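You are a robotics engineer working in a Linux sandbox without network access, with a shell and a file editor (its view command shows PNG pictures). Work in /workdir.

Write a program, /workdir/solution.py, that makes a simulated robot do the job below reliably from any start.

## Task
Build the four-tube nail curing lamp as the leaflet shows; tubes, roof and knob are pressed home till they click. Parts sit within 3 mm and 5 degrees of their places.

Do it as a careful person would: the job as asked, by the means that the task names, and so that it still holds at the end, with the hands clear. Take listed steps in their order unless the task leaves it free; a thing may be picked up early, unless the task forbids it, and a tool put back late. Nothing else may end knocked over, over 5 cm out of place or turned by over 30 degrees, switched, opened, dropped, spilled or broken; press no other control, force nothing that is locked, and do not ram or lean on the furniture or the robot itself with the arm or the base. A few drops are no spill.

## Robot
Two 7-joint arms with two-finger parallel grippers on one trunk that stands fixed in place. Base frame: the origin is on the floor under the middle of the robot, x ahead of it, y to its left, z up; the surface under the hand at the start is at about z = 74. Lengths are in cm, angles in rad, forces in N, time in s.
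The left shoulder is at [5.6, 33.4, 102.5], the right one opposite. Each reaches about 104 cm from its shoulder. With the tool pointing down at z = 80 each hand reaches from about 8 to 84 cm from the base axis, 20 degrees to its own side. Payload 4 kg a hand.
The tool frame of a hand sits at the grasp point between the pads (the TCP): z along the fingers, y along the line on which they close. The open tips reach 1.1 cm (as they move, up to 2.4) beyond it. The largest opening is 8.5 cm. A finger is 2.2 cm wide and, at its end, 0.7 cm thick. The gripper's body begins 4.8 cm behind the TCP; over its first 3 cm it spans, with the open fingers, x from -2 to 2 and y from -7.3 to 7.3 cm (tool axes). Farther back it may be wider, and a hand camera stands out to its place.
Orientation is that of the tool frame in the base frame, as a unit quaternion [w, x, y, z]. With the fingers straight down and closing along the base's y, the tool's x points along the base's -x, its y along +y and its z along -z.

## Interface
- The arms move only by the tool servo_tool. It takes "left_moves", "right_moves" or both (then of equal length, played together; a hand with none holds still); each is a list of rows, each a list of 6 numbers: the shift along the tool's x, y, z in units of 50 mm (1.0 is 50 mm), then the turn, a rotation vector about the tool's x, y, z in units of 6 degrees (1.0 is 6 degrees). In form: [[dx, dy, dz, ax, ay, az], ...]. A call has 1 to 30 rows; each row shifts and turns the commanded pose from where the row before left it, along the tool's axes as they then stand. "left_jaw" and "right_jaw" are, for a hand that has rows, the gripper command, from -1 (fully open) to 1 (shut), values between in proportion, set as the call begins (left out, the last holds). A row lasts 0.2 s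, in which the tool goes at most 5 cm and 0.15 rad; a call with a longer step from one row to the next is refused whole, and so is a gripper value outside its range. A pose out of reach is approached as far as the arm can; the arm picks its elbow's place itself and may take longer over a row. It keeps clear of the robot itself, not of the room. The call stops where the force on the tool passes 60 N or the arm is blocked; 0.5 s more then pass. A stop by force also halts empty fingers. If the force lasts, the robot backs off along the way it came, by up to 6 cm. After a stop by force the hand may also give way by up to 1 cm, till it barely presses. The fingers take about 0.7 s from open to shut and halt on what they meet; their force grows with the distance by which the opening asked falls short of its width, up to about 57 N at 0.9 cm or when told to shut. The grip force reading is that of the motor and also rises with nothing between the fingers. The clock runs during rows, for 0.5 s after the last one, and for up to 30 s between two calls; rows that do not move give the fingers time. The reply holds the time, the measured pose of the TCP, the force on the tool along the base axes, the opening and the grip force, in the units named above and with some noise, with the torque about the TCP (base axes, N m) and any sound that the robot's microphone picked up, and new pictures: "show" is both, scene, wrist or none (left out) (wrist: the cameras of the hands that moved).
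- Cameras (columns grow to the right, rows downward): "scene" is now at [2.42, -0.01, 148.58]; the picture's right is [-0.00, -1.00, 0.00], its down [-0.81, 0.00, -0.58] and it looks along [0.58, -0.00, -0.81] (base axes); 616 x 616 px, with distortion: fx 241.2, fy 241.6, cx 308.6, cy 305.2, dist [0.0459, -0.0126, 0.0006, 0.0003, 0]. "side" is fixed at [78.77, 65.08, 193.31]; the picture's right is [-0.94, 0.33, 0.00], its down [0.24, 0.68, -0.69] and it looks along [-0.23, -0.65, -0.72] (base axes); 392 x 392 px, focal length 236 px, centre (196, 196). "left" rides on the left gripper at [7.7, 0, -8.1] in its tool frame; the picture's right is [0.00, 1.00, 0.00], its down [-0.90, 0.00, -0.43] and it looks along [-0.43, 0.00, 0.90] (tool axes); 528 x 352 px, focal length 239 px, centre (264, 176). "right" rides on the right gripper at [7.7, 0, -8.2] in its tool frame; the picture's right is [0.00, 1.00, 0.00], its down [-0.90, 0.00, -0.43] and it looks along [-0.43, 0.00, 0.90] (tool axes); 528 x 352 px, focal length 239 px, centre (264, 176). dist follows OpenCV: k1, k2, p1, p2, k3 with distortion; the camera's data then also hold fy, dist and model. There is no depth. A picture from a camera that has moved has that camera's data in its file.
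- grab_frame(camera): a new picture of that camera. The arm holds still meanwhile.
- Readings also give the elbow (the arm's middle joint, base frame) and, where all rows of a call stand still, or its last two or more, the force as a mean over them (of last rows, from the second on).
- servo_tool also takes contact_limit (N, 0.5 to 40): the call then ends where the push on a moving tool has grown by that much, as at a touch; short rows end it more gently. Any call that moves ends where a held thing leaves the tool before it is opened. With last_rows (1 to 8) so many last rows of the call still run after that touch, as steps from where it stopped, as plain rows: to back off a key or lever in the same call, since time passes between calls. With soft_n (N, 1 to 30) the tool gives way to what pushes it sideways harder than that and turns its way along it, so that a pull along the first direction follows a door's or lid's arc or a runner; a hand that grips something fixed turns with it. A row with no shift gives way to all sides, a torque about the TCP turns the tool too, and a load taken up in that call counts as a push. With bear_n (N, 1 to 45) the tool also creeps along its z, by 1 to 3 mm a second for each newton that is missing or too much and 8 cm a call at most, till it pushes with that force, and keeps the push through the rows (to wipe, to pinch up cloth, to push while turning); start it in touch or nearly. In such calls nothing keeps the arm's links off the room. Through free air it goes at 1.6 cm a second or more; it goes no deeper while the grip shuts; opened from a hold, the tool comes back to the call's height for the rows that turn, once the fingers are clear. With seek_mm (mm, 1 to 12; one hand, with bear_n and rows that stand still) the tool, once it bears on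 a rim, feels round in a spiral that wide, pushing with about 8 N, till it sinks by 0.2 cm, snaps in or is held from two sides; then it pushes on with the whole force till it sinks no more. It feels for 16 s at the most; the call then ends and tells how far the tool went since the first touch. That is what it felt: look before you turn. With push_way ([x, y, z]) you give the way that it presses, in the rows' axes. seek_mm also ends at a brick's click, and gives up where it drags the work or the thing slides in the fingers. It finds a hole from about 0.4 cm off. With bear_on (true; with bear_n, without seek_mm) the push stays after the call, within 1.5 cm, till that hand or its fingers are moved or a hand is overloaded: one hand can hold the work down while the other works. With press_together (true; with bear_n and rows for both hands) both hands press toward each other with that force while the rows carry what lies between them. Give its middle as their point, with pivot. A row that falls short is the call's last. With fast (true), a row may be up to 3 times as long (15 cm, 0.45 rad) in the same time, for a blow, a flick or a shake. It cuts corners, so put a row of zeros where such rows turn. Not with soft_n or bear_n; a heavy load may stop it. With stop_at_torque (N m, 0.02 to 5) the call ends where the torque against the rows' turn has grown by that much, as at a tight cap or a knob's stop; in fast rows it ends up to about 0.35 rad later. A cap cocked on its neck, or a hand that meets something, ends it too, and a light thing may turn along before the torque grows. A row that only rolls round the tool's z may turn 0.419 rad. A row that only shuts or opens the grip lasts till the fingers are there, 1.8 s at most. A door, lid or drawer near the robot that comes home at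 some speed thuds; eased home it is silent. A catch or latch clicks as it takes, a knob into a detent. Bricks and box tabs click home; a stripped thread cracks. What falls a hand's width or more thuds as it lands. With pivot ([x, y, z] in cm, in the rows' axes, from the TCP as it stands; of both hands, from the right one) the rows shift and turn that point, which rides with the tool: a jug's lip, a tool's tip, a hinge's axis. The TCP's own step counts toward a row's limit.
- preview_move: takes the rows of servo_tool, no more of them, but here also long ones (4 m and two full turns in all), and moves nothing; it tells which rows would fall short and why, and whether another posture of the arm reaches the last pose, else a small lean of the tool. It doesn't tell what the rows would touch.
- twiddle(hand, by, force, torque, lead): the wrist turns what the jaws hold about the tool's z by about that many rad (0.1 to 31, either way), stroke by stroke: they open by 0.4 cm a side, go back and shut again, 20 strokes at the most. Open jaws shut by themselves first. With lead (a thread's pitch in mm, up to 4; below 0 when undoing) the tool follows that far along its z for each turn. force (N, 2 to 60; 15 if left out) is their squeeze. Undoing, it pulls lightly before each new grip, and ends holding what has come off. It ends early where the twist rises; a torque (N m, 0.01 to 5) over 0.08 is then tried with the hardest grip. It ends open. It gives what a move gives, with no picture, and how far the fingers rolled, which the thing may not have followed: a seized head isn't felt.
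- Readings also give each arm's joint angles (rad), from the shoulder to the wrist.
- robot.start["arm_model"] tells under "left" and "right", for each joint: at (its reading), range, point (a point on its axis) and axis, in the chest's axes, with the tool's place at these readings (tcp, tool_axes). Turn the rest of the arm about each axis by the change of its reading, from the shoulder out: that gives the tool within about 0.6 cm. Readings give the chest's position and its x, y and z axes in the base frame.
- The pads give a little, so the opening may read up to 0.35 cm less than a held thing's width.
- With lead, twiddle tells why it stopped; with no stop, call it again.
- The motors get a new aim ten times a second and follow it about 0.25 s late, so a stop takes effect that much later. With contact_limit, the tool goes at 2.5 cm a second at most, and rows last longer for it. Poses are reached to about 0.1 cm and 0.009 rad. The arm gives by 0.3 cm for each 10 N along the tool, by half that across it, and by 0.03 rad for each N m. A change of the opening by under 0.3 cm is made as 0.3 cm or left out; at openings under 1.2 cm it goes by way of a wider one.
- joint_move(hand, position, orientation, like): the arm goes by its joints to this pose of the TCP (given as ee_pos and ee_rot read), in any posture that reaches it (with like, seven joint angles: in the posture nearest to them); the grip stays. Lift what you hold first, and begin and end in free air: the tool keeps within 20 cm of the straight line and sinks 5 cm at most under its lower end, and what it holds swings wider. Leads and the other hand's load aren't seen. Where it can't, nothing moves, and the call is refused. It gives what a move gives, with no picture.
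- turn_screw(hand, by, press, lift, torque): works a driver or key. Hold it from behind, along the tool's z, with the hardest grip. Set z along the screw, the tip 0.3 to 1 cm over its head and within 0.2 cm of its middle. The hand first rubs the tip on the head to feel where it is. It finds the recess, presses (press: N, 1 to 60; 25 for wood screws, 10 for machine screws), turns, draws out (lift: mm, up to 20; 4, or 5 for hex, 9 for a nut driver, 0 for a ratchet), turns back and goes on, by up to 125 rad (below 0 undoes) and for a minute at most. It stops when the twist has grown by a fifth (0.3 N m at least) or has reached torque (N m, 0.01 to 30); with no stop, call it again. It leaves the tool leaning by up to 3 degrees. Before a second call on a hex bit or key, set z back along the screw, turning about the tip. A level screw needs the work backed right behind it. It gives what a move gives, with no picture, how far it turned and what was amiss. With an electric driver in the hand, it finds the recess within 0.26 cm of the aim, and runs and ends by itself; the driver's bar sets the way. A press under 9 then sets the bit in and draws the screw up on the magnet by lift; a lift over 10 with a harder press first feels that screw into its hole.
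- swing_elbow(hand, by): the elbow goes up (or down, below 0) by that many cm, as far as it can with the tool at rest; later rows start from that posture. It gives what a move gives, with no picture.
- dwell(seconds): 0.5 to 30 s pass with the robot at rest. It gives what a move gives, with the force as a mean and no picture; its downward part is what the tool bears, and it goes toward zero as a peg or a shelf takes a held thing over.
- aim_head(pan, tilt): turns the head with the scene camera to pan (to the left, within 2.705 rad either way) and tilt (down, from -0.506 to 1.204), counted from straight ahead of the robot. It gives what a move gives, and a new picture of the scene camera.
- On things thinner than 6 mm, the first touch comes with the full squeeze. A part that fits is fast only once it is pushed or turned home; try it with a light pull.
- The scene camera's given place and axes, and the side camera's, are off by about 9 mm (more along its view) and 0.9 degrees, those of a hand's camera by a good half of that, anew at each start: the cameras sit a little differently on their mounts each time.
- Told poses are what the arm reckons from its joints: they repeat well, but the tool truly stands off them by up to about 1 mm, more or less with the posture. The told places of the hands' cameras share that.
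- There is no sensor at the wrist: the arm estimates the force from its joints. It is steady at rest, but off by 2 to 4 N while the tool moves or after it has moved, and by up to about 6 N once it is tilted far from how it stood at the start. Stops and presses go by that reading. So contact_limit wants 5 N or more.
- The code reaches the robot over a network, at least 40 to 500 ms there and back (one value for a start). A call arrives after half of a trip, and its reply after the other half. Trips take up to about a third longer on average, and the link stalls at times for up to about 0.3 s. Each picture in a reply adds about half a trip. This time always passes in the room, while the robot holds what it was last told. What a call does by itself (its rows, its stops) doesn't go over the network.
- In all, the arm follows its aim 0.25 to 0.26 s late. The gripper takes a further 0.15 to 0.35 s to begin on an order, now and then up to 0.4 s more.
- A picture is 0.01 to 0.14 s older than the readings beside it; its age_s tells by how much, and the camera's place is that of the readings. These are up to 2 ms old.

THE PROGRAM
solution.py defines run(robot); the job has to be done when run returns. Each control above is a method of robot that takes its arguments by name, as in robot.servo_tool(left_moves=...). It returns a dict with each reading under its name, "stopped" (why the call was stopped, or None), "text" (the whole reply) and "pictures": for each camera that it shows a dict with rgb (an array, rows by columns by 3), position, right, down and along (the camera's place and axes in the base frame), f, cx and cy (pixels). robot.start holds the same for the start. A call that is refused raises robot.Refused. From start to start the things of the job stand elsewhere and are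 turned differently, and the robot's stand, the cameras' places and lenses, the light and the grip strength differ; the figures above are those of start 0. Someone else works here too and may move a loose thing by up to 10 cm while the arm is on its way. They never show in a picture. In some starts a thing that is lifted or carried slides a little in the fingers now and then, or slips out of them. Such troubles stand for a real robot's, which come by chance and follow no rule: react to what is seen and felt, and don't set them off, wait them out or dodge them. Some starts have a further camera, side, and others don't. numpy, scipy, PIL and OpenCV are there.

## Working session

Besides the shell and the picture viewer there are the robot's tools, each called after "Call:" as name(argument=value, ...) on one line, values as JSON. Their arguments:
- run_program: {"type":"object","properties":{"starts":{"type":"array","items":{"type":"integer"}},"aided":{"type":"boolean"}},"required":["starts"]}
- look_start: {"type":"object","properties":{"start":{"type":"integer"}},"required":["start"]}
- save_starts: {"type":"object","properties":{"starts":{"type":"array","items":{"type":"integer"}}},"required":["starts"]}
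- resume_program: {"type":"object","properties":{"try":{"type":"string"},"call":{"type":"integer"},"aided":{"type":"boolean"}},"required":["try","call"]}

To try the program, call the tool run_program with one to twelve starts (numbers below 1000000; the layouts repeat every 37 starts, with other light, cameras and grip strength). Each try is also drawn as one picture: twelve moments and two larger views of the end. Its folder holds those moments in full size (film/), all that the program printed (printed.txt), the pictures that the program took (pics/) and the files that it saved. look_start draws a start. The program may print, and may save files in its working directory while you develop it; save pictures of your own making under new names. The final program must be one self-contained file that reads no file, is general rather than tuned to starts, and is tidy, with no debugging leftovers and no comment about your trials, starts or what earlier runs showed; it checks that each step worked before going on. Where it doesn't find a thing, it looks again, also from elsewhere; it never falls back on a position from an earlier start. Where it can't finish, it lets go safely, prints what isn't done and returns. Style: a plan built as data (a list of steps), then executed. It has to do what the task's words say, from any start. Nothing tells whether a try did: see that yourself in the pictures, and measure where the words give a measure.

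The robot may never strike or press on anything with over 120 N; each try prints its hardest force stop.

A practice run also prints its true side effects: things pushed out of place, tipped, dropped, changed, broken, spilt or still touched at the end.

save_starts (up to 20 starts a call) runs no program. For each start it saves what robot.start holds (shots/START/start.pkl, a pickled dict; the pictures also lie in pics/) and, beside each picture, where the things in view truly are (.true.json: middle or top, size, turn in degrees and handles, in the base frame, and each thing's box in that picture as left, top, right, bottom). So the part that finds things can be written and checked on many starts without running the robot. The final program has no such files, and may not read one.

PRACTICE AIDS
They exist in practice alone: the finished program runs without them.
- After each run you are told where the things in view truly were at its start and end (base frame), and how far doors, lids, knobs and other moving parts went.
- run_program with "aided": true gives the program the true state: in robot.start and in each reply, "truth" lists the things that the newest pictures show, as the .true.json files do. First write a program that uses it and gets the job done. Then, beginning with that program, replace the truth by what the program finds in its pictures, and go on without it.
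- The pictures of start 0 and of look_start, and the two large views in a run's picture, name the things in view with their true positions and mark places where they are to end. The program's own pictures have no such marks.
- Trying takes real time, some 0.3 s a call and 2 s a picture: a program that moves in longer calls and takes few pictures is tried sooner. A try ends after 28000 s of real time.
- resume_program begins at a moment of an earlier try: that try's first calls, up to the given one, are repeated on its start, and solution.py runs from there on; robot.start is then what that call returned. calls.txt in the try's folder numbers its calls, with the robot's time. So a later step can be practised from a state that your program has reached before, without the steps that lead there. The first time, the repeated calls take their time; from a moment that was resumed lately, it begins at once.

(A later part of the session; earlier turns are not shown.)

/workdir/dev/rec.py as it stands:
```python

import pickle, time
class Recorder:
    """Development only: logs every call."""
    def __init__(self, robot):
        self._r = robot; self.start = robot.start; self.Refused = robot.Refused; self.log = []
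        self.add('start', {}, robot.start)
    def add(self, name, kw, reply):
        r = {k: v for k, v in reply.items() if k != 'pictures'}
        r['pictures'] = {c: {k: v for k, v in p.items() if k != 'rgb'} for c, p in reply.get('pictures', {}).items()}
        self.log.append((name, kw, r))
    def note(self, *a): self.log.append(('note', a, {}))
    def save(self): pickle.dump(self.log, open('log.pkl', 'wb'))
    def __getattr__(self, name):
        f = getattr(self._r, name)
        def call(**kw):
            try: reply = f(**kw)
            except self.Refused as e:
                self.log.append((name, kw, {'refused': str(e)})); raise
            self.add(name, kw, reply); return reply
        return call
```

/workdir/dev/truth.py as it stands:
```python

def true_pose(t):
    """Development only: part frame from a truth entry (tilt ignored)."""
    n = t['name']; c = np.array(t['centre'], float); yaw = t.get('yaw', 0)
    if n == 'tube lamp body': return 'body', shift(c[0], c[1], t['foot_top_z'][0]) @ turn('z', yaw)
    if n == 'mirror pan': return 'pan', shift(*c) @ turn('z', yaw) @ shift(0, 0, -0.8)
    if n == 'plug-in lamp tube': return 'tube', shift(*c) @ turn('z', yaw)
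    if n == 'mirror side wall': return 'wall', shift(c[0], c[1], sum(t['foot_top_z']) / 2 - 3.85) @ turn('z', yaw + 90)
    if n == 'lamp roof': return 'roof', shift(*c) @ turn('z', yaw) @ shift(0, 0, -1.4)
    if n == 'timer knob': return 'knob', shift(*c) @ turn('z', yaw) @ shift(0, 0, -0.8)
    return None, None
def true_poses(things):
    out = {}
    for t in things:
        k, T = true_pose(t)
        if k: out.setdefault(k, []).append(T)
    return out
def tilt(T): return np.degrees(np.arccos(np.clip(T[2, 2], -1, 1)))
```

Call:
run_program(starts=[214,217,221,211], aided=true)

```text
start 214: the program ran to its end; ended at 891 s after 400 calls; force stops 0; side effects: none; picture: runs/042_start214/film.png
truly, at the start (base frame, cm): tube lamp body middle [60.0, -3.0, 79.1], turned -90.0 degrees; mirror pan middle [50.4, -33.7, 76.3], turned 77.0 degrees; mirror side wall middle [71.0, 31.0, 78.6], turned -90.0 degrees; mirror side wall middle [76.0, 31.0, 78.6], turned -90.0 degrees; plug-in lamp tube middle [58.7, 37.0, 75.8], turned -90.0 degrees; plug-in lamp tube middle [58.7, 31.5, 75.8], turned -90.0 degrees; plug-in lamp tube middle [58.7, 26.0, 75.8], turned -90.0 degrees; plug-in lamp tube middle [58.7, 20.5, 75.8], turned -90.0 degrees; lamp roof middle [68.1, -31.6, 76.2], turned -88.0 degrees; timer knob middle [73.5, 17.5, 75.6], turned -90.0 degrees; lamp tube board middle [63.5, 26.5, 75.2], turned -90.0 degrees; lamp cover board middle [60.9, -31.9, 74.7], turned -88.0 degrees
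truly, at the end (base frame, cm): tube lamp body middle [59.9, -3.4, 79.1], turned -92.0 degrees; mirror pan middle [58.2, -3.4, 75.9], turned -92.0 degrees; mirror side wall middle [57.7, 7.9, 78.9], turned 178.0 degrees; mirror side wall middle [56.8, -14.5, 78.9], turned -2.0 degrees; plug-in lamp tube middle [58.6, 4.7, 79.2], turned -92.0 degrees; plug-in lamp tube middle [58.0, -11.5, 79.2], turned -92.0 degrees; plug-in lamp tube middle [58.4, -0.7, 81.2], turned -92.0 degrees; plug-in lamp tube middle [58.2, -6.1, 81.2], turned -92.0 degrees; lamp roof middle [57.8, -3.3, 83.4], turned -92.0 degrees; timer knob middle [67.5, -10.7, 84.0], turned -126.0 degrees; lamp cover board middle [60.9, -31.9, 74.7], turned -88.0 degrees; purple towel middle [63.4, -61.7, 76.2], its own corners [[63.4, -54.2, 74.3], [51.9, -63.8, 74.9], [73.4, -68.3, 74.3], [60.9, -54.5, 79.7]], 29% lying open; lamp tube board middle [63.5, 26.5, 75.2], turned -90.0 degrees
The lamp is built.

start 217: the program ran to its end; ended at 787 s after 402 calls; force stops 0; side effects: none; picture: runs/042_start217/film.png
truly, at the start (base frame, cm): tube lamp body middle [60.0, -8.0, 79.1], turned -90.0 degrees; mirror pan middle [55.7, -38.9, 76.3], turned -87.0 degrees; mirror side wall middle [71.0, 26.0, 78.6], turned -90.0 degrees; mirror side wall middle [76.0, 26.0, 78.6], turned -90.0 degrees; plug-in lamp tube middle [58.7, 32.0, 75.8], turned -90.0 degrees; plug-in lamp tube middle [58.7, 26.5, 75.8], turned -90.0 degrees; plug-in lamp tube middle [58.7, 21.0, 75.8], turned -90.0 degrees; plug-in lamp tube middle [58.7, 15.5, 75.8], turned -90.0 degrees; lamp roof middle [70.3, -38.2, 76.2], turned -87.0 degrees; timer knob middle [73.5, 12.5, 75.6], turned -90.0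 degrees; lamp cover board middle [63.1, -38.5, 74.7], turned -87.0 degrees; lamp tube board middle [63.5, 21.5, 75.2], turned -90.0 degrees
truly, at the end (base frame, cm): tube lamp body middle [59.2, -8.6, 79.1], turned -91.0 degrees; mirror pan middle [57.5, -8.6, 75.9], turned -91.0 degrees; mirror side wall middle [56.8, 2.7, 78.9], turned 179.0 degrees; mirror side wall middle [56.3, -19.8, 78.9], turned -1.0 degrees; plug-in lamp tube middle [57.8, -0.5, 79.2], turned -91.0 degrees; plug-in lamp tube middle [57.4, -16.7, 79.2], turned -91.0 degrees; plug-in lamp tube middle [57.7, -5.9, 81.2], turned -91.0 degrees; plug-in lamp tube middle [57.6, -11.3, 81.2], turned -91.0 degrees; lamp roof middle [57.1, -8.6, 83.4], turned -91.0 degrees; timer knob middle [66.8, -15.8, 84.0], turned -105.0 degrees; lamp cover board middle [63.1, -38.5, 74.7], turned -87.0 degrees; purple towel middle [63.4, -66.7, 76.2], its own corners [[63.4, -59.2, 74.3], [51.9, -68.8, 74.9], [73.4, -73.3, 74.3], [60.9, -59.5, 79.7]], 29% lying open
The lamp is built.

start 221: the program ran to its end; ended at 958 s after 434 calls; force stops 0; side effects: none; picture: runs/042_start221/film.png
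truly, at the start (base frame, cm): tube lamp body middle [56.3, -4.0, 79.1], turned 177.0 degrees; mirror pan middle [42.5, -29.8, 76.3], turned 92.0 degrees; mirror side wall middle [60.3, 30.1, 78.6], turned -85.0 degrees; mirror side wall middle [65.3, 30.5, 78.6], turned -85.0 degrees; plug-in lamp tube middle [47.6, 35.1, 75.8], turned -85.0 degrees; plug-in lamp tube middle [48.1, 29.7, 75.8], turned -85.0 degrees; plug-in lamp tube middle [48.5, 24.2, 75.8], turned -85.0 degrees; plug-in lamp tube middle [48.9, 18.7, 75.8], turned -85.0 degrees; lamp roof middle [66.8, -35.6, 75.8], turned -171.0 degrees; timer knob middle [63.9, 16.9, 75.6], turned -85.0 degrees; lamp tube board middle [53.2, 25.1, 75.2], turned -85.0 degrees; lamp cover board middle [52.8, -31.2, 74.7], turned -92.0 degrees
truly, at the end (base frame, cm): tube lamp body middle [56.2, -4.2, 79.1], turned 175.0 degrees; mirror pan middle [56.3, -2.5, 75.9], turned 175.0 degrees; mirror side wall middle [45.2, -0.7, 78.9], turned -95.0 degrees; mirror side wall middle [67.6, -2.5, 78.9], turned -95.0 degrees; plug-in lamp tube middle [64.4, -3.3, 79.2], turned 175.0 degrees; plug-in lamp tube middle [48.2, -1.9, 79.2], turned 175.0 degrees; plug-in lamp tube middle [59.0, -2.8, 81.2], turned 175.0 degrees; plug-in lamp tube middle [53.6, -2.4, 81.2], turned 175.0 degrees; lamp roof middle [56.3, -2.1, 83.4], turned 175.0 degrees; purple towel middle [53.4, -61.7, 76.2], its own corners [[53.4, -54.2, 74.3], [41.9, -63.8, 74.9], [63.4, -68.3, 74.3], [50.9, -54.5, 79.7]], 29% lying open; lamp cover board middle [52.8, -31.2, 74.7], turned -92.0 degrees; lamp tube board middle [53.2, 25.1, 75.2], turned -85.0 degrees
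check the walls under the roof: a wall had tipped
The lamp is built.

start 211: the program ran to its end; ended at 782 s after 398 calls; force stops 0; side effects: none; picture: runs/042_start211/film.png
truly, at the start (base frame, cm): tube lamp body middle [50.0, -3.0, 79.1], turned -90.0 degrees; mirror pan middle [45.4, -31.1, 76.3], turned -93.0 degrees; mirror side wall middle [61.0, 31.0, 78.6], turned -90.0 degrees; mirror side wall middle [66.0, 31.0, 78.6], turned -90.0 degrees; plug-in lamp tube middle [48.7, 37.0, 75.8], turned -90.0 degrees; plug-in lamp tube middle [48.7, 31.5, 75.8], turned -90.0 degrees; plug-in lamp tube middle [48.7, 26.0, 75.8], turned -90.0 degrees; plug-in lamp tube middle [48.7, 20.5, 75.8], turned -90.0 degrees; lamp roof middle [69.0, -34.2, 75.8], turned 0.0 degrees; timer knob middle [63.5, 17.5, 75.6], turned -90.0 degrees; lamp cover board middle [52.8, -31.5, 74.7], turned -93.0 degrees; lamp tube board middle [53.5, 26.5, 75.2], turned -90.0 degrees
truly, at the end (base frame, cm): tube lamp body middle [50.5, -3.2, 79.1], turned -91.0 degrees; mirror pan middle [48.8, -3.2, 75.9], turned -91.0 degrees; mirror side wall middle [47.6, -14.4, 78.9], turned 179.0 degrees; mirror side wall middle [48.1, 8.1, 78.9], turned 179.0 degrees; plug-in lamp tube middle [49.0, 4.9, 79.2], turned -91.0 degrees; lamp roof middle [48.4, -3.1, 83.4], turned 89.0 degrees; purple towel middle [53.4, -61.7, 76.2], its own corners [[53.4, -54.2, 74.3], [41.9, -63.8, 74.9], [63.4, -68.3, 74.3], [50.9, -54.5, 79.7]], 29% lying open; lamp cover board middle [52.8, -31.5, 74.7], turned -93.0 degrees; lamp tube board middle [53.5, 26.5, 75.2], turned -90.0 degrees
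The lamp is built.
```

```bash
cd /workdir; ls; ls runs | tail -12; wc -l src/*; cat dev/mk.sh; cat dev/wrap.py
```

```text
dev
pics
runs
shots
solution.py
src
start0
survey.py
survey2.py
040_start217
040_start219
040_start221
040_start222
041_start211
041_start214
041_start217
041_start221
042_start211
042_start214
042_start217
042_start221
   90 src/10_geometry.py
  124 src/20_arm.py
  137 src/30_hand.py
   68 src/40_parts.py
  160 src/42_shapes.py
  196 src/44_fit.py
   96 src/46_find.py
   42 src/48_calibrate.py
  134 src/50_choose.py
  114 src/60_travel.py
  156 src/70_bench.py
  569 src/80_skills.py
   63 src/90_run.py
 1949 total
#!/bin/sh
# development build
cd /workdir && cat src/*.py dev/truth.py dev/rec.py dev/wrap.py "$@" > solution.py && python -c "import ast;ast.parse(open('solution.py').read())"

import traceback
_job = run; _S = {}
def _fmt(a):
    if isinstance(a, Fit): return 'sup %.2f n%d' % (a.support, a.count)
    if isinstance(a, np.ndarray):
        if a.shape == (4, 4): return '%s h%.1f t%.1f' % (a[:3, 3], heading(a[:, 0]), tilt(a))
        if a.shape == (6,): return '%s%s' % (a[:3], np.degrees(a[3:]))
    if isinstance(a, str) and a.startswith('stopped'): return 'STOP ' + a.split(': ')[1][:25]
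    return '' if a is None else str(a)
def _calls(): return sum(n != 'note' and 'refused' not in r for n, k, r in _S['robot'].log) - 1 + _S.get('base', 0)
def _snapshot():
    b = _S.get('bench')
    if b is None: return
    def load(l): return l and dict(vars(l), step=[s is l.step for s in PLAN].index(True), grip=dict(vars(l.grip)))
    state = {k: v for k, v in vars(b).items() if k not in ('hands', 'to_do', 'lamp', 'done', 'placed', 'misses')}; state['placed'] = [PLAN.index(s) for s in b.placed]
    _S.setdefault('snaps', {})[_calls()] = pickle.loads(pickle.dumps((state, len(PLAN) - len(b.to_do), [(h.aim, h.mount, h.told_mount, h.balance, load(h.load)) for h in b.hands])))
_init = Bench.__init__
def _bench_init(self, robot, plan): _init(self, robot, plan); _S['bench'] = self
Bench.__init__ = _bench_init
def restore(robot, folder, call):
    """Development only: the bench as it was at a call of an earlier try."""
    st = pickle.load(open('/workdir/runs/%s/log.pkl' % folder, 'rb'))[0][2]
    for s in ('left', 'right'): st['pictures'][s]['rgb'] = np.zeros((352, 528, 3), np.uint8)
    now = dict(robot.start); robot.start = st; b = Bench(robot, PLAN); b.hands[0].readings.update(now); _S['base'] = call
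    for h in b.hands: h.aim = h.tool
    try: snaps = pickle.load(open('/workdir/runs/%s/snaps.pkl' % folder, 'rb'))
    except OSError: return b
    at = max(k for k in snaps if k <= call); state, done, hands = snaps[at]; vars(b).update(state)
    b.tick_off(done); b.placed = {PLAN[i] for i in state.get('placed', ())}
    for h, (aim, h.mount, h.told_mount, h.balance, l) in zip(b.hands, hands):
        if at == call: h.aim = aim
        if l: h.load = Load(**dict(l, step=PLAN[l['step']], grip=Grip(**l['grip'])))
    return b
def trace(tag, *a):
    R = _S['robot']; extra = ''; _snapshot()
    kind = tag.split()[-1]
    T = a[0].pose if a and isinstance(a[0], Fit) else a[0] if a and getattr(a[0], 'shape', 0) == (4, 4) else None
    things = next((r['truth'] for n, k, r in R.log[::-1] if r.get('truth')), None)
    if T is not None and things:
        c = [(difference(true_pose(t)[1] @ turn('z', s), T), t) for t in things if true_pose(t)[0] == kind for s in ((0, 180) if kind in ('wall', 'roof') else (0,))]
        if c:
            d, t = min(c, key=lambda d: np.linalg.norm(d[0][:3]) + (kind != 'knob') * abs(d[0][5])); extra = 'ERR %s %.1f' % (d[:3], np.degrees(d[5]))
            if kind != 'body': extra += ' tilt %.1f/%s' % (tilt(T), t['tilt'] % 90 if t['tilt'] % 90 < 45 else t['tilt'] % 90 - 90)
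    t = next(r['t'] for n, k, r in R.log[::-1] if 't' in r)
    print('%3d %5.1f' % (_calls(), t), tag, *map(_fmt, a), extra, file=_S['out'], flush=True)
def run(robot):
    np.set_printoptions(precision=2, suppress=True, linewidth=200, sign=' ', floatmode='fixed')
    robot = _S['robot'] = Recorder(robot); _S['out'] = open('out.txt', 'w')
    try:
        globals().get('experiment', _job)(robot)
        if robot.start.get('truth') is not None:
            for cam in ('scene', 'left', 'right'): robot.grab_frame(camera=cam)
    except BaseException:
        traceback.print_exc(file=_S['out']); print('EXC', traceback.format_exc()[-150:])
    finally:
        if 'bench' in _S: robot.note('cal', {h.name: (h.mount, h.balance) for h in _S['bench'].hands})
        _S['out'].close(); robot.save(); pickle.dump(_S.get('snaps', {}), open('snaps.pkl', 'wb'))
```

```bash
cd /workdir; cat src/90_run.py; cat src/80_skills.py
```

```text
# ---------------------------------------------------------------- the job

PLAN = [
    Step("lay in the mirror pan", fetch_and(lay_pan), "pan", shift(0, -1.7, FLOOR)),
    Step("plug in the lower left tube", fetch_and(plug_in), "tube", tube_seat(0)),
    Step("slide the pan home", tuck_pan),
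    Step("plug in the lower right tube", fetch_and(plug_in), "tube", tube_seat(1)),
    Step("slide the pan home", tuck_pan),
    Step("plug in the upper left tube", fetch_and(plug_in), "tube", tube_seat(2)),
    Step("slide the pan home", tuck_pan),
    Step("plug in the upper right tube", fetch_and(plug_in), "tube", tube_seat(3)),
    Step("stand in the left wall", fetch_and(stand_in), "wall", shift(-11.2, -2.6, FLOOR)),
    Step("stand in the right wall", fetch_and(stand_in), "wall", shift(11.2, -2.6, FLOOR)),
    Step("check the walls", check_walls, rests_on=2),
    Step("press on the roof", fetch_and(press_on_roof), "roof", shift(0, -2.1, 8.0), rests_on=3),
    Step("press on the timer knob", fetch_and(press_on_knob), "knob", shift(*SHAFT, HOUSING_TOP)),
    Step("check the walls under the roof", check_walls),
]
ATTEMPTS = 12
MISHAPS = Trouble, ValueError, cv2.error  # the last two come of pictures that show nothing to measure


def carry_out(bench):
    """Do the steps in turn; after any trouble, look at the work afresh and try again."""
    failures = Counter()
    while bench.to_do and failures[bench.to_do[0]] < ATTEMPTS:
        step = bench.to_do[0]
        try:
            if bench.in_doubt:
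                bench.survey()
            step.work(bench, step)
            bench.tick_off()
            trace("=====", bench.to_do and bench.to_do[0].name)
        except MISHAPS as mishap:
            trace("TROUBLE", str(mishap))
            print(f"{step.name}: {mishap}")
            failures[step] += 1
            bench.in_doubt = not isinstance(mishap, Setback) or failures[step] % 3 == 0


def attempt(action, *arguments):
    try:
        action(*arguments)
    except MISHAPS as mishap:
        print(f"withdrawing: {mishap}")


def withdraw(bench):
    """Put down whatever is still held, and take both hands clear of the work."""
    for set_down in (put_back, lay_down):
        if bench.carrier:
            attempt(set_down, bench, bench.carrier)
    for hand in bench.hands * 2:
        attempt(park, hand, bench.body)


def run(robot):
    bench = Bench(robot, PLAN)
    carry_out(bench)
    withdraw(bench)
    print("Not done: " + "; ".join(step.name for step in bench.to_do) if bench.to_do else "The lamp is built.")


# ---------------------------------------------------------------- taking a part

@dataclass(eq=False)
class Step:
    name: str
    work: Callable
    kind: str = None  # of the part that it takes
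    seat: np.ndarray = None  # where that part goes, in the body's frame
    rests_on: int = 0  # so many of the steps before it are checked again where it goes wrong


@dataclass
class Load:
    step: Step
    grip: Grip
    held: np.ndarray  # the part in the tool's frame
    source: np.ndarray  # where it lay
    offers: int = 0  # how often it has been offered to its place


def recognise(bench, kind, guess, views):
    """The pose of a loose part from near by; it has to be about where it was seen before."""
    near = candidates(kind, views, guess[2, 3], guess[:2, 3], (2.5, 2.5), 1)
    seeds = [guess] + [moved(guess, T[:3, 3] - guess[:3, 3]) for _, T in near]
    others = [(T, SHAPES[name].boxes) for name, poses in bench.loose.items() for T in poses
              if apart(T, guess)[0] > 2]
    part = Target(SHAPES[kind], guess, STRAY[kind], bench.screens + others)
    kept = fit(part, views)
    fits = [kept] + [fit(replace(part, guess=seed), views, starts=around(0.5)) for seed in seeds]
    result = max(fits, key=lambda result: result.support + 0.075 * (result is kept))
    trace("recognise " + kind, result)
    if result.support < 0.55:
        raise Trouble("it is not where it was seen")
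    return result.pose


def take(bench, step, parts):
    """Pick up one of these parts for a step; returns the hand that holds it."""
    if not parts:
        raise Trouble("it is nowhere to be seen")
    choice = choose(bench.hands, step, parts, bench.body, bench.misses)
    hand, grip, part = choice.hand, choice.grip, choice.part
    path = taking_path(hand, part, grip)
    make_way(hand, path, choice.joints, bench.body)
    travel(hand, path[0], choice.joints, bench.body)
    hand.rest(1, gap=FULL_GAP)
    views = [hand.look()]
    bench.misses.append((path[2], views))
    part = recognise(bench, step.kind, part, views)
    hand.glide(taking_path(hand, part, grip)[1], gap=grip.opening, stride=2)
    views.append(hand.look())
    part = recognise(bench, step.kind, part, views[1:])
    part = fit(Target(SHAPES[step.kind], part, STRAY[step.kind], bench.screens), views, 2).pose
    trace("part " + step.kind, part)
    path = taking_path(hand, part, grip)
    hand.glide(path[2], stride=0.8, contact_limit=10)
    hand.rest(1, gap=0)
    if abs(hand.gap - grip.width) > 0.3:
        hand.rest(1, gap=grip.opening)
        raise Trouble("the fingers did not close on it")
    bench.loose[step.kind] = [T for T in bench.loose[step.kind] if T is not choice.part]
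    # The jaws centre the part and square it up; only a shift along the pads and a turn between them remain.
    offset = difference(np.eye(4), inverse(hand.tool) @ part @ grip.tool) * (1, 0, 1, 0, 1, 0)
    held = nudge(offset) @ inverse(choice.spin @ grip.tool)
    hand.load = Load(step, grip, held, hand.tool @ held)
    bench.placed.discard(step)
    hand.glide(path[1], stride=0.8)
    hand.glide(path[0], stride=2)
    bench.misses.clear()
    return hand


def rise(hand, path):
    """Go straight up out of the work, and on to the first pose of the path that led into it."""
    if path[1][2, 3] > hand.aim[2, 3] + 0.3:
        hand.move_by((path[1] - hand.aim)[2, 3] * UP, stride=1.5)
    hand.reset_aim()
    hand.move(path[0], stride=2)


def creep_off(hand, gap):
    """A wall tips at the least jolt, so the fingers barely part and then leave it very slowly."""
    hand.rest(6, gap=gap)
    hand.move_by(1.3 * UP, stride=0.3)
    hand.move_by(2 * UP, stride=0.07)


def let_go(hand, path):
    """Open the fingers and draw them off the part."""
    load, hand.load = hand.load, None
    if load.step.kind == "wall":
        creep_off(hand, WALL_PLAY + 0.1)
    else:
        hand.rest(2, gap=load.grip.opening)
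        hand.move_by(3 * UP - 0.5 * (load.step.kind == "tube") * unit(hand.aim[:3, 2] * (1, 1, 0)), stride=0.5)
    rise(hand, path)


def put_back(bench, hand):
    """Set the load down where it was taken."""
    load = hand.load
    down = load.source @ inverse(load.held)
    path = [hand.arm.eased(raised(down, HOVER)), raised(down, 3), down]
    cost, joints = hand.arm.posture_for(path)
    if not np.isfinite(cost):
        raise Trouble("there is no place to set it down")
    make_way(hand, path, joints, bench.body)
    travel(hand, path[0], joints, bench.body)
    hand.move(path[1], stride=1, contact_limit=6)
    hand.move(raised(down, -0.2), stride=0.15, contact_limit=5)
    bench.loose[load.step.kind].append(hand.tool @ load.held)
    let_go(hand, path)


def lay_down(bench, hand):
    """Where the load cannot be put back: lower it on the spot until it touches, and let go."""
    start = hand.aim
    hand.move_by((bench.level - start[2, 3]) * UP, stride=1.5, contact_limit=6)
    let_go(hand, [start, start])


# ---------------------------------------------------------------- bringing it to its place

def slides(shifts):
    return [shift(x, 0, z) @ turn("y", angle) for x, z, angle in shifts]


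SMALL_SLIDES = slides([(0, 0.5, 0), (0.5, 0, 0), (-0.5, 0, 0), (0, -0.5, 0), (0, 0, 6), (0, 0, -6), (0, 1, 0),
                       (1, 0, 0), (-1, 0, 0), (0, 0.5, 6), (0, 0.5, -6), (0, 0, 12), (0, 0, -12)])
LARGE_SLIDES = slides(itertools.product((0, 0.9, -0.9, 1.8, -1.8), (0, 0.7, 1.4),
                                        (0, 9, -9, 18, -18, 27, -27, 36, -36)))


def sight(bench, hand, track):
    """See with both cameras how the load sits between the fingers, and where it stands to the body."""
    load, kind = hand.load, hand.load.step.kind
    views = [hand.look(), hand.other.look()]
    if track:
        bench.track_body(views, [(hand.tool @ load.held, SHAPES[kind].boxes)])
    pads, sag = inverse(load.held) @ shift(0, 0, finger_reach(load.grip.width) - 1), 1.5 if kind == "pan" else 0.2
    firm = Target(SHAPES[kind], hand.tool @ load.held, leeway(0.02, 0.02, 0.02, sag, 0.5, 0.2), bench.screens, pads)
    loose = replace(firm, sigma=leeway(0.3, 0.02, 0.3, sag, 4, 0.2))
    kept, slid = fit(firm, views, 2.5), fit(loose, views, starts=SMALL_SLIDES)
    if slid.support < 0.6:
        slid = max(slid, fit(loose, views, starts=LARGE_SLIDES), key=lambda result: result.support)
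    trace("  kept " + kind, kept)
    trace("  slid " + kind, slid, difference(firm.guess @ pads, slid.pose @ pads))
    result = bench.relate(replace(loose, guess=slid.pose) if slid.support > kept.support + 0.04 else firm, views)
    if result.support < 0.4:
        raise Trouble("it does not show between the fingers")
    load.held = inverse(hand.tool) @ result.pose


def placing(bench, hand, offset=(0, 0, 0)):
    """The tool pose that puts the load this far (in the body's frame) from its place."""
    return bench.body @ moved(hand.load.step.seat, offset) @ inverse(hand.load.held)


def shortfall(bench, hand):
    """How far the load stands from its place, in the body's frame."""
    return (inverse(bench.body) @ hand.tool @ hand.load.held)[:3, 3] - hand.load.step.seat[:3, 3]


def watch(bench, hand, tool, swept):
    """Bring the free hand's camera to where it sees most of the load at this tool pose."""
    kind, watcher = hand.load.step.kind, hand.other
    if watcher.gap < FULL_GAP - 1:
        watcher.rest(1, gap=FULL_GAP)
    part, gripper = tool @ hand.load.held, [(tool, gripper_boxes(hand.gap))]

    def merit(T):
        view = View(watcher, watcher.sample, T, watcher.gap)
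        screens = gripper + view.screens[:1]
        of_part = visible_outline(SHAPES[kind], part, view, screens + bench.screens)[0]
        of_lamp = visible_outline(bench.lamp, bench.body, view, screens + [(part, SHAPES[kind].boxes)])[0]
        sight = unit(part[:3, 3] - view.camera[:3, 3])
        return (6 * len(of_part) / len(SHAPES[kind].point) + min(len(of_lamp) / 150, 1.5)
                + 2 * abs(sight @ tool[:3, 1]))

    middle = (apply(part, np.mean(BOUNDS[kind], axis=0)) * 2 + apply(bench.body, (0, 0, 3))) / 3
    aim_camera(watcher, middle, bench.body, range(0, 360, 15), (28, 35), (0, 15, 30, 40), swept, merit)


def brace(bench, hand):
    """Put the free hand's fingers behind the housing, so that the body can neither slide nor tip."""
    helper, swept = hand.other, swept_balls(hand, [hand.aim, placing(bench, hand)], hand.joints)
    cost, path, joints = best_brace(helper, brace_options(helper, bench.body, hand.load.step), swept)
    if not np.isfinite(cost):
        raise Trouble("the other hand cannot hold the body")
    helper.rest(1, gap=0)
    travel(helper, path[0], joints, bench.body)
    helper.glide(path[1], stride=1.2, contact_limit=10)
    helper.move(path[2], stride=0.3, rest=1)
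    trace("brace", helper.force @ bench.body[:3, :3], difference(path[2], helper.tool))


def unbrace(bench, helper):
    helper.move_by(1.5 * bench.body[:3, 1], stride=0.4)
    helper.move_by(6 * UP, stride=2)


def way_in(bench, hand):
    return seating_path(hand, bench.body, hand.load.step, inverse(hand.load.held))


def held_badly(bench, hand):
    """Whether the load has turned so far in the fingers that it has to be taken anew."""
    load = hand.load
    turned = min(apart(turn("z", angle) @ load.grip.tool, inverse(load.held))[1] for angle in SYMMETRY[load.step.kind])
    return turned > 15 or not np.isfinite(hand.arm.posture_for(way_in(bench, hand))[0])


def bring(bench, hand):
    """Carry the load to a pose over its place, with the other hand's camera watching."""
    path = way_in(bench, hand)
    _, joints = hand.arm.posture_for(path)
    make_way(hand, path, joints, bench.body)
    travel(hand, path[0], joints, bench.body)
    watch(bench, hand, path[2], np.r_[swept_balls(hand, path, joints), hand.balls()])
    sight(bench, hand, track=True)
    if held_badly(bench, hand):
        raise Setback("it has turned in the fingers")


# ---------------------------------------------------------------- putting it in

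def grid(first, second):
    """Offsets from two lists of steps (vector, count), nearest first."""
    (a, m), (b, n) = first, second
    cells = sorted(itertools.product(range(-m, m + 1), range(-n, n + 1)), key=lambda c: c[0] ** 2 + 1.1 * c[1] ** 2)
    return [i * np.array(a) + j * np.array(b) for i, j in cells if (i / (m + 0.5)) ** 2 + (j / (n + 0.5)) ** 2 < 1]


# Sideways offsets at which a part is offered to its opening, the likeliest first.
TRIES = {"tube": [np.array((x, 0, z)) for x, z in ((0, 0.12), (0, 0.42), (0, -0.18), (0.3, 0.12), (-0.3, 0.12))],
         "wall": grid(((0, 0.17, 0), 2), ((0.12, 0, 0), 2))}

# Heights over its place at which a part meets the rim of its opening, and from which on it is inside.
ENTRY = {"wall": (1.2, 0.45), "roof": (0.8, 0.28), "knob": (1.0, 0.5)}


def press_home(hand, way, before=lambda: None):
    """Press harder and harder, until there is a click."""
    for force in (20, 28, 36, 45, 53):
        if not hand.clicked:
            before()
        if not hand.clicked:
            hand.press(way, force)
            trace("press", force, shortfall(_S["bench"], hand), hand.force, hand.other.force, hand.clicked)
    hand.ease()


def check_fast(bench, hand, way):
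    """A part that did not click has to be in its place and to withstand a light pull, or it is drawn out again."""
    hand.ease()
    if not hand.clicked:
        start, astray = hand.tool, np.linalg.norm(shortfall(bench, hand)) > 0.5
        hand.move_by(-0.45 * way, stride=0.1, rest=2)
        trace("pull", astray, difference(start, hand.tool), hand.force)
        if astray or way @ (start - hand.tool)[:3, 3] > 0.18:
            hand.move_by(-2 * way, stride=0.3)
            raise Setback("it did not click")
        hand.ease()


def offer_tube(bench, hand):
    """Push a tube lightly at one offset after another, until its plug enters the socket."""
    way, body, braced = bench.body[:3, 1], bench.body, hand.other.tool
    for offset in TRIES["tube"]:
        hand.move(placing(bench, hand, offset + (0, -1.9, 0)), stride=0.5)
        hand.move(placing(bench, hand, offset + (0, -1.35, 0)), stride=0.3)
        hand.press(way, 12)
        bench.body = moved(body, way * (way @ (hand.other.tool - braced)[:3, 3]))
        trace("offer", offset, shortfall(bench, hand), hand.force @ bench.body[:3, :3], hand.clicked)
        if hand.clicked or shortfall(bench, hand)[1] > -0.75:
            return
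        hand.move(placing(bench, hand, offset + (0, -2.1, 0)), stride=0.5)
    raise Setback("it does not find its socket")


def plug_in(bench, hand):
    """Press a tube into its socket against the other hand."""
    helper, way = hand.other, bench.body[:3, 1]
    try:
        brace(bench, hand)
        offer_tube(bench, hand)
        press_home(hand, way, before=lambda: helper.move_by(-0.55 * way, stride=0.2))
    finally:
        unbrace(bench, helper)
    check_fast(bench, hand, way)
    trace("plugged", shortfall(bench, hand), hand.force @ bench.body[:3, :3])
    bench.body = moved(bench.body, way * shortfall(bench, hand)[1])


def has_sunk(bench, hand, height):
    """Whether the load is down to this height over its place. If it seems not, it may have slid in the fingers."""
    if shortfall(bench, hand)[2] > height and not hand.clicked:
        sight(bench, hand, track=False)
    return shortfall(bench, hand)[2] < height or hand.clicked


def offer_down(bench, hand, offset, rim):
    """Lower the load lightly at an offset from its place; returns whether it has entered its opening."""
    hand.move(placing(bench, hand, offset + (rim + 0.5) * UP), stride=0.5, rest=1)
    hand.move(placing(bench, hand, offset + (rim - 0.35) * UP), stride=0.2)
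    if shortfall(bench, hand)[2] < rim - 0.2:
        hand.move(placing(bench, hand, offset - 0.15 * UP), stride=0.15, contact_limit=6)
    trace("poke", offset, shortfall(bench, hand), hand.force @ bench.body[:3, :3], hand.readings["stopped"], hand.clicked)
    return has_sunk(bench, hand, ENTRY[hand.load.step.kind][1])


def find_groove(bench, hand):
    """Offer a wall at one offset after another, until it sinks into its groove."""
    rim = ENTRY["wall"][0]
    for offset in TRIES["wall"]:
        if offer_down(bench, hand, offset, rim):
            return
        rim = max(shortfall(bench, hand)[2], ENTRY["wall"][0] - 0.3)
        hand.move(placing(bench, hand, offset + (rim + 0.5) * UP), stride=0.4)
    raise Setback("it does not find its groove")


def stand_in(bench, hand):
    """Lower a wall into its groove, take the strain off it and centre it along the groove."""
    find_groove(bench, hand)
    across, _, down = (hand.tool - hand.aim)[:3, 3] @ bench.body[:3, :3]
    hand.move_by(bench.body[:3, :3] @ (across, 0.05 - shortfall(bench, hand)[1], down), stride=0.1)
    trace("stood", shortfall(bench, hand), hand.force @ bench.body[:3, :3])


def press_on_roof(bench, hand):
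    """Lower the roof over the walls and press it home. Where it catches, its next offer is shifted to clear that."""
    if not offer_down(bench, hand, bench.roof_offset, ENTRY["roof"][0]):
        roll = hand.aim[:3, :3] @ difference(hand.aim, hand.tool)[3:] @ bench.body[:3, 1]
        on_housing = shortfall(bench, hand)[2] > ENTRY["roof"][0] + 0.05
        bench.roof_offset += (0, -0.15, 0) if on_housing else (-0.09 * np.sign(roll), 0, 0)
        trace("caught", np.degrees(roll), bench.roof_offset)
        hand.move_by(1.5 * UP, stride=0.3)
        raise Setback("it caught on the housing" if on_housing else "it caught on a wall")
    press_home(hand, -UP)
    check_fast(bench, hand, -UP)


def press_on_knob(bench, hand):
    rim, inside = ENTRY["knob"]
    hand.move(placing(bench, hand, (rim + 0.1) * UP), stride=0.3)
    hand.seek(-UP)
    trace("seek", shortfall(bench, hand), hand.readings["stopped"], hand.clicked)
    if not has_sunk(bench, hand, inside):
        raise Setback("it does not find the shaft")
    press_home(hand, -UP)
    check_fast(bench, hand, -UP)


def lay_pan(bench, hand):
    """Set the pan down between the rails on the floor of the body and slide it up to the housing."""
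    for aside in (0, 0.22, -0.22, 0.44, -0.44):
        hand.move(placing(bench, hand, (aside, -0.6, 0.8)), stride=0.6, contact_limit=6)
        hand.move(placing(bench, hand, (aside, -0.6, -0.3)), stride=0.15, contact_limit=5)
        trace("pan down", shortfall(bench, hand), hand.force @ bench.body[:3, :3])
        down, height = has_sunk(bench, hand, 0.28), shortfall(bench, hand)[2]
        if down:
            hand.move(placing(bench, hand, (aside, -0.6, height + 0.1)))
            hand.move(placing(bench, hand, (aside, 0, height + 0.1)), stride=0.15, contact_limit=5)
            trace("pan in", shortfall(bench, hand), hand.force @ bench.body[:3, :3])
            return
        hand.move(placing(bench, hand, (aside, -0.6, height + 0.6)), stride=0.4)
    raise Setback("it does not come down on the floor")


# ---------------------------------------------------------------- checking

ASKEW = [turn("y", 6), turn("y", -6), *around(0.4, 0.8), shift(0, 0, 1),
         *(shift(0, 0, 0.7) @ turn("x", angle) for angle in (5.5, -5.5))]
SETTLES = {"pan": leeway(0.2, 0.3, 0.1, 0.2, 1, 1.5), "wall": leeway(0.2, 0.3, 0.15, 1, 5, 1.5)}
SITS_WITHIN = {"pan": (0.55, 0.6, 0.5), "wall": (0.9, 0.55, 0.6)}  # at any corner, along the body's axes


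def locate(bench, step, views):
    """Fit a part that has been left in or near its place."""
    shape = SHAPES[step.kind]
    bench.track_body(views, [(bench.body @ step.seat, shape.boxes)])
    part = Target(shape, bench.body @ step.seat, SETTLES[step.kind], bench.screens)
    fits = [fit(replace(part, guess=part.guess @ start), views, 3) for start in [pose(), *ASKEW]]
    best = max(fits, key=lambda result: result.support + 0.04 * (result is fits[0]))
    result = bench.relate(replace(part, guess=best.pose), views)
    trace("inspect " + step.kind, result, difference(bench.body @ step.seat, result.pose))
    return result


def closer_look(bench, step):
    """Two pictures of a part's place, from the hand that is nearer to it."""
    middle = apply(bench.body @ step.seat, np.mean(BOUNDS[step.kind], axis=0))
    hand, views = max(bench.hands, key=lambda hand: hand.side * middle[1]), []
    park(hand.other, bench.body)
    for facings in (range(90, 181, 15), range(195, 286, 15)):
        aim_camera(hand, middle, bench.body, facings, [28, 34])
        views.append(hand.look(gap=FULL_GAP))
    return views


def inspect(bench, step, views):
    """Check that a part that does not click sits in its place; one that sits beside it is taken out again."""
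    result = locate(bench, step, views or closer_look(bench, step))
    if result.support < 0.5:
        if not views:
            bench.placed.discard(step)
        raise Trouble("it does not show in its place")
    corners = np.array(list(itertools.product(*zip(*BOUNDS[step.kind]))))
    if np.any(np.abs(apply(inverse(bench.body @ step.seat) @ result.pose, corners) - corners) > SITS_WITHIN[step.kind]):
        take(bench, step, [result.pose])
        raise Setback("it sat beside its place")


# ---------------------------------------------------------------- the kinds of step

# How often a part is offered to its place before it is put back. A roof that catches may have tipped a wall.
OFFERS = {"pan": 2, "tube": 2, "wall": np.inf, "roof": 1, "knob": 2}


def hold(bench, step):
    """The hand that holds this step's part. A part that sits badly in it or will not go in is taken anew."""
    hand = bench.carrier
    if hand and (held_badly(bench, hand) or hand.load.offers >= OFFERS[step.kind]):
        put_back(bench, hand)
        bench.tick_off(-step.rests_on)
        raise Setback("it was put back")
    return hand or take(bench, step, bench.loose[step.kind])


def install(bench, hand, put_in):
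    """From over its place, put the load in and let go of it."""
    step, path = hand.load.step, way_in(bench, hand)
    hand.load.offers += 1
    try:
        hand.glide(path[1])
        hand.glide(path[2], stride=0.5, rest=1, contact_limit=8)
        sight(bench, hand, track=False)
        hand.sounds.clear()
        put_in(bench, hand)
    except Trouble:
        rise(hand, path)
        raise
    let_go(hand, way_in(bench, hand))
    bench.placed.add(step)


def fetch_and(put_in):
    """The work of a step that takes a part, puts it in and checks it by its click or else by sight."""
    def work(bench, step):
        views = []
        if step not in bench.placed:
            hand = hold(bench, step)
            bring(bench, hand)
            install(bench, hand, put_in)
            if step.kind not in SITS_WITHIN:
                return
            if clearance(placed_balls(hand.tool, hand_balls(FULL_GAP)), hand.other.balls()) > 2:
                hand.rest(1, gap=FULL_GAP)
            views = [hand.look(), hand.other.look()]
        inspect(bench, step, views)
    return work


def reach_in(bench, paths, gap):
    """Of these (cost, path) pairs, start on the one that either hand follows most easily; returns hand and path."""
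    options = []
    for hand, (cost, path) in itertools.product(bench.hands, paths):
        path = [hand.arm.eased(path[0]), *path[1:]]
        more, joints = station_cost(hand, path, gap, bench.body)
        if np.isfinite(more):
            options.append((cost + more + 0.3 * np.abs(joints - hand.joints).max(), hand, path, joints))
    if not options:
        raise Trouble("no hand reaches it")
    _, hand, path, joints = min(options, key=lambda option: option[0])
    hand.rest(1, gap=gap)
    make_way(hand, path, joints, bench.body)
    travel(hand, path[0], joints, bench.body)
    return hand, path


def tucking_path(body, facing, lean):
    """Tool poses that bring the shut fingertips down before the pan's lip, under the last socket, and up to it."""
    T = turn("x", lean) @ turn("z", facing) @ turn("x", 180)
    tips = apply(T, list(itertools.product((-1.1, 1.1), (-0.9, 0.9), [finger_reach(0)])))
    T = shift(SOCKETS[-1][0], PAN_LIP - tips[:, 1].max(), FLOOR + 0.4 - tips[:, 2].min()) @ T
    return [body @ moved(T, offset) for offset in ((0, -1.2, 10), (0, -1.2, 0), (0, 0, 0))]


def tuck_pan(bench, _):
    """A tube's click jolts the pan forward: slide it back up to the housing."""
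    bench.track_body([hand.look() for hand in bench.hands])
    hand, path = reach_in(bench, [(((lean - 14) / 12) ** 2, tucking_path(bench.body, facing, lean))
                                  for facing in range(0, 360, 90) for lean in (5, 12, 20)], gap=0)
    way = bench.body[:3, 1]
    hand.glide(path[1], stride=0.6, contact_limit=8)
    hand.move(moved(path[2], 0.3 * way), stride=0.15)
    short = way @ (path[2] - hand.tool)[:3, 3]
    trace("tucked", hand.name, round(short, 2), hand.force @ bench.body[:3, :3])
    hand.move(path[1], stride=0.6)
    hand.glide(path[0], stride=2.5)
    if not -0.25 < short < 0.4:
        raise Trouble("it is not felt to come up against the housing")


def righting_path(wall, facing, lean):
    """Tool poses that bring the fingers down astride a wall's front corner, which the roof leaves free."""
    T = wall @ grip((0, -7.8, 5.6), facing, -np.sign(facing) * lean, WALL_PLAY, 0, 0).tool
    return [raised(T, HOVER + 3), raised(T, 3.5), T]


def pink_contrast(shape, T, views, screens):
    """How plainly the pictures show pink just inside a thing's contour and none just outside it."""
    contrasts = [np.zeros(5)]
    for view in views:
        point, _, across, cue, _ = visible_outline(shape, T, view, screens + view.screens)
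        if np.any(cue == PINK):
            pairs = np.array([point - 0.15 * across, point + 0.2 * across])[:, cue == PINK]
            colours = view.colours(view.pixels(apply(inverse(view.camera) @ T, pairs)))
            inner, outer = ramp(cue_levels(colours)[PINK], 0.04, 0.2)
            contrasts.append(inner - outer)
    return np.concatenate(contrasts).mean()


def lean_of(bench, wall, views):
    """The angle by which a wall is seen to lean in its groove."""
    own = SHAPES["wall"].boxes[0] + wall.seat[:3, 3]
    screens = [(bench.body, np.array([box for box in bench.lamp.boxes if not np.allclose(box, own)]))]
    stands = [(bench.body @ wall.seat @ turn("y", angle) @ shift(0, along, 0), angle)
              for angle in np.arange(-7, 7.1, 0.5) for along in (-0.2, 0, 0.1)]
    contrast, angle = max((pink_contrast(SHAPES["wall front"], T, views, screens), angle) for T, angle in stands)
    trace("lean", angle, round(contrast, 2))
    if contrast < 0.2:
        raise Trouble("it does not show in its groove")
    return angle


def set_upright(bench, wall):
    """Look whether a wall has tipped, and if so close the fingers loosely round it; returns whether it had."""
    body = bench.body
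    hand, path = reach_in(bench, [((lean / 12) ** 2 + (facing > 0), righting_path(body @ wall.seat, facing, lean))
                                  for facing in (90, -90) for lean in (0, 8, 16)], gap=FULL_GAP)
    try:
        views = [hand.look()]
        hand.glide(path[1], stride=2, gap=3, rest=1, contact_limit=10)
        views.append(hand.look())
        bench.track_body(views)
        path = [bench.body @ inverse(body) @ T for T in path]
        outward = lean_of(bench, wall, views) * np.sign(wall.seat[0, 3])
        if outward > 2.5 and any(done.kind == "roof" for done in bench.done):
            raise Trouble("a wall is caught outside the roof")
        tipped = abs(outward) > 2.5
        if tipped:
            hand.glide(path[1], stride=1)
            hand.glide(path[2], stride=0.5, contact_limit=6)
            creep_off(hand, WALL_PLAY)
        return tipped
    finally:
        rise(hand, path)


def check_walls(bench, step):
    """See that both walls stand upright, and do so afresh whenever one of them had to be touched."""
    for wall in [done for done in bench.done[::-1] if done.kind == "wall"]:
        if set_upright(bench, wall):
            bench.tick_off(-step.rests_on)
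            raise Setback("a wall had tipped")
```

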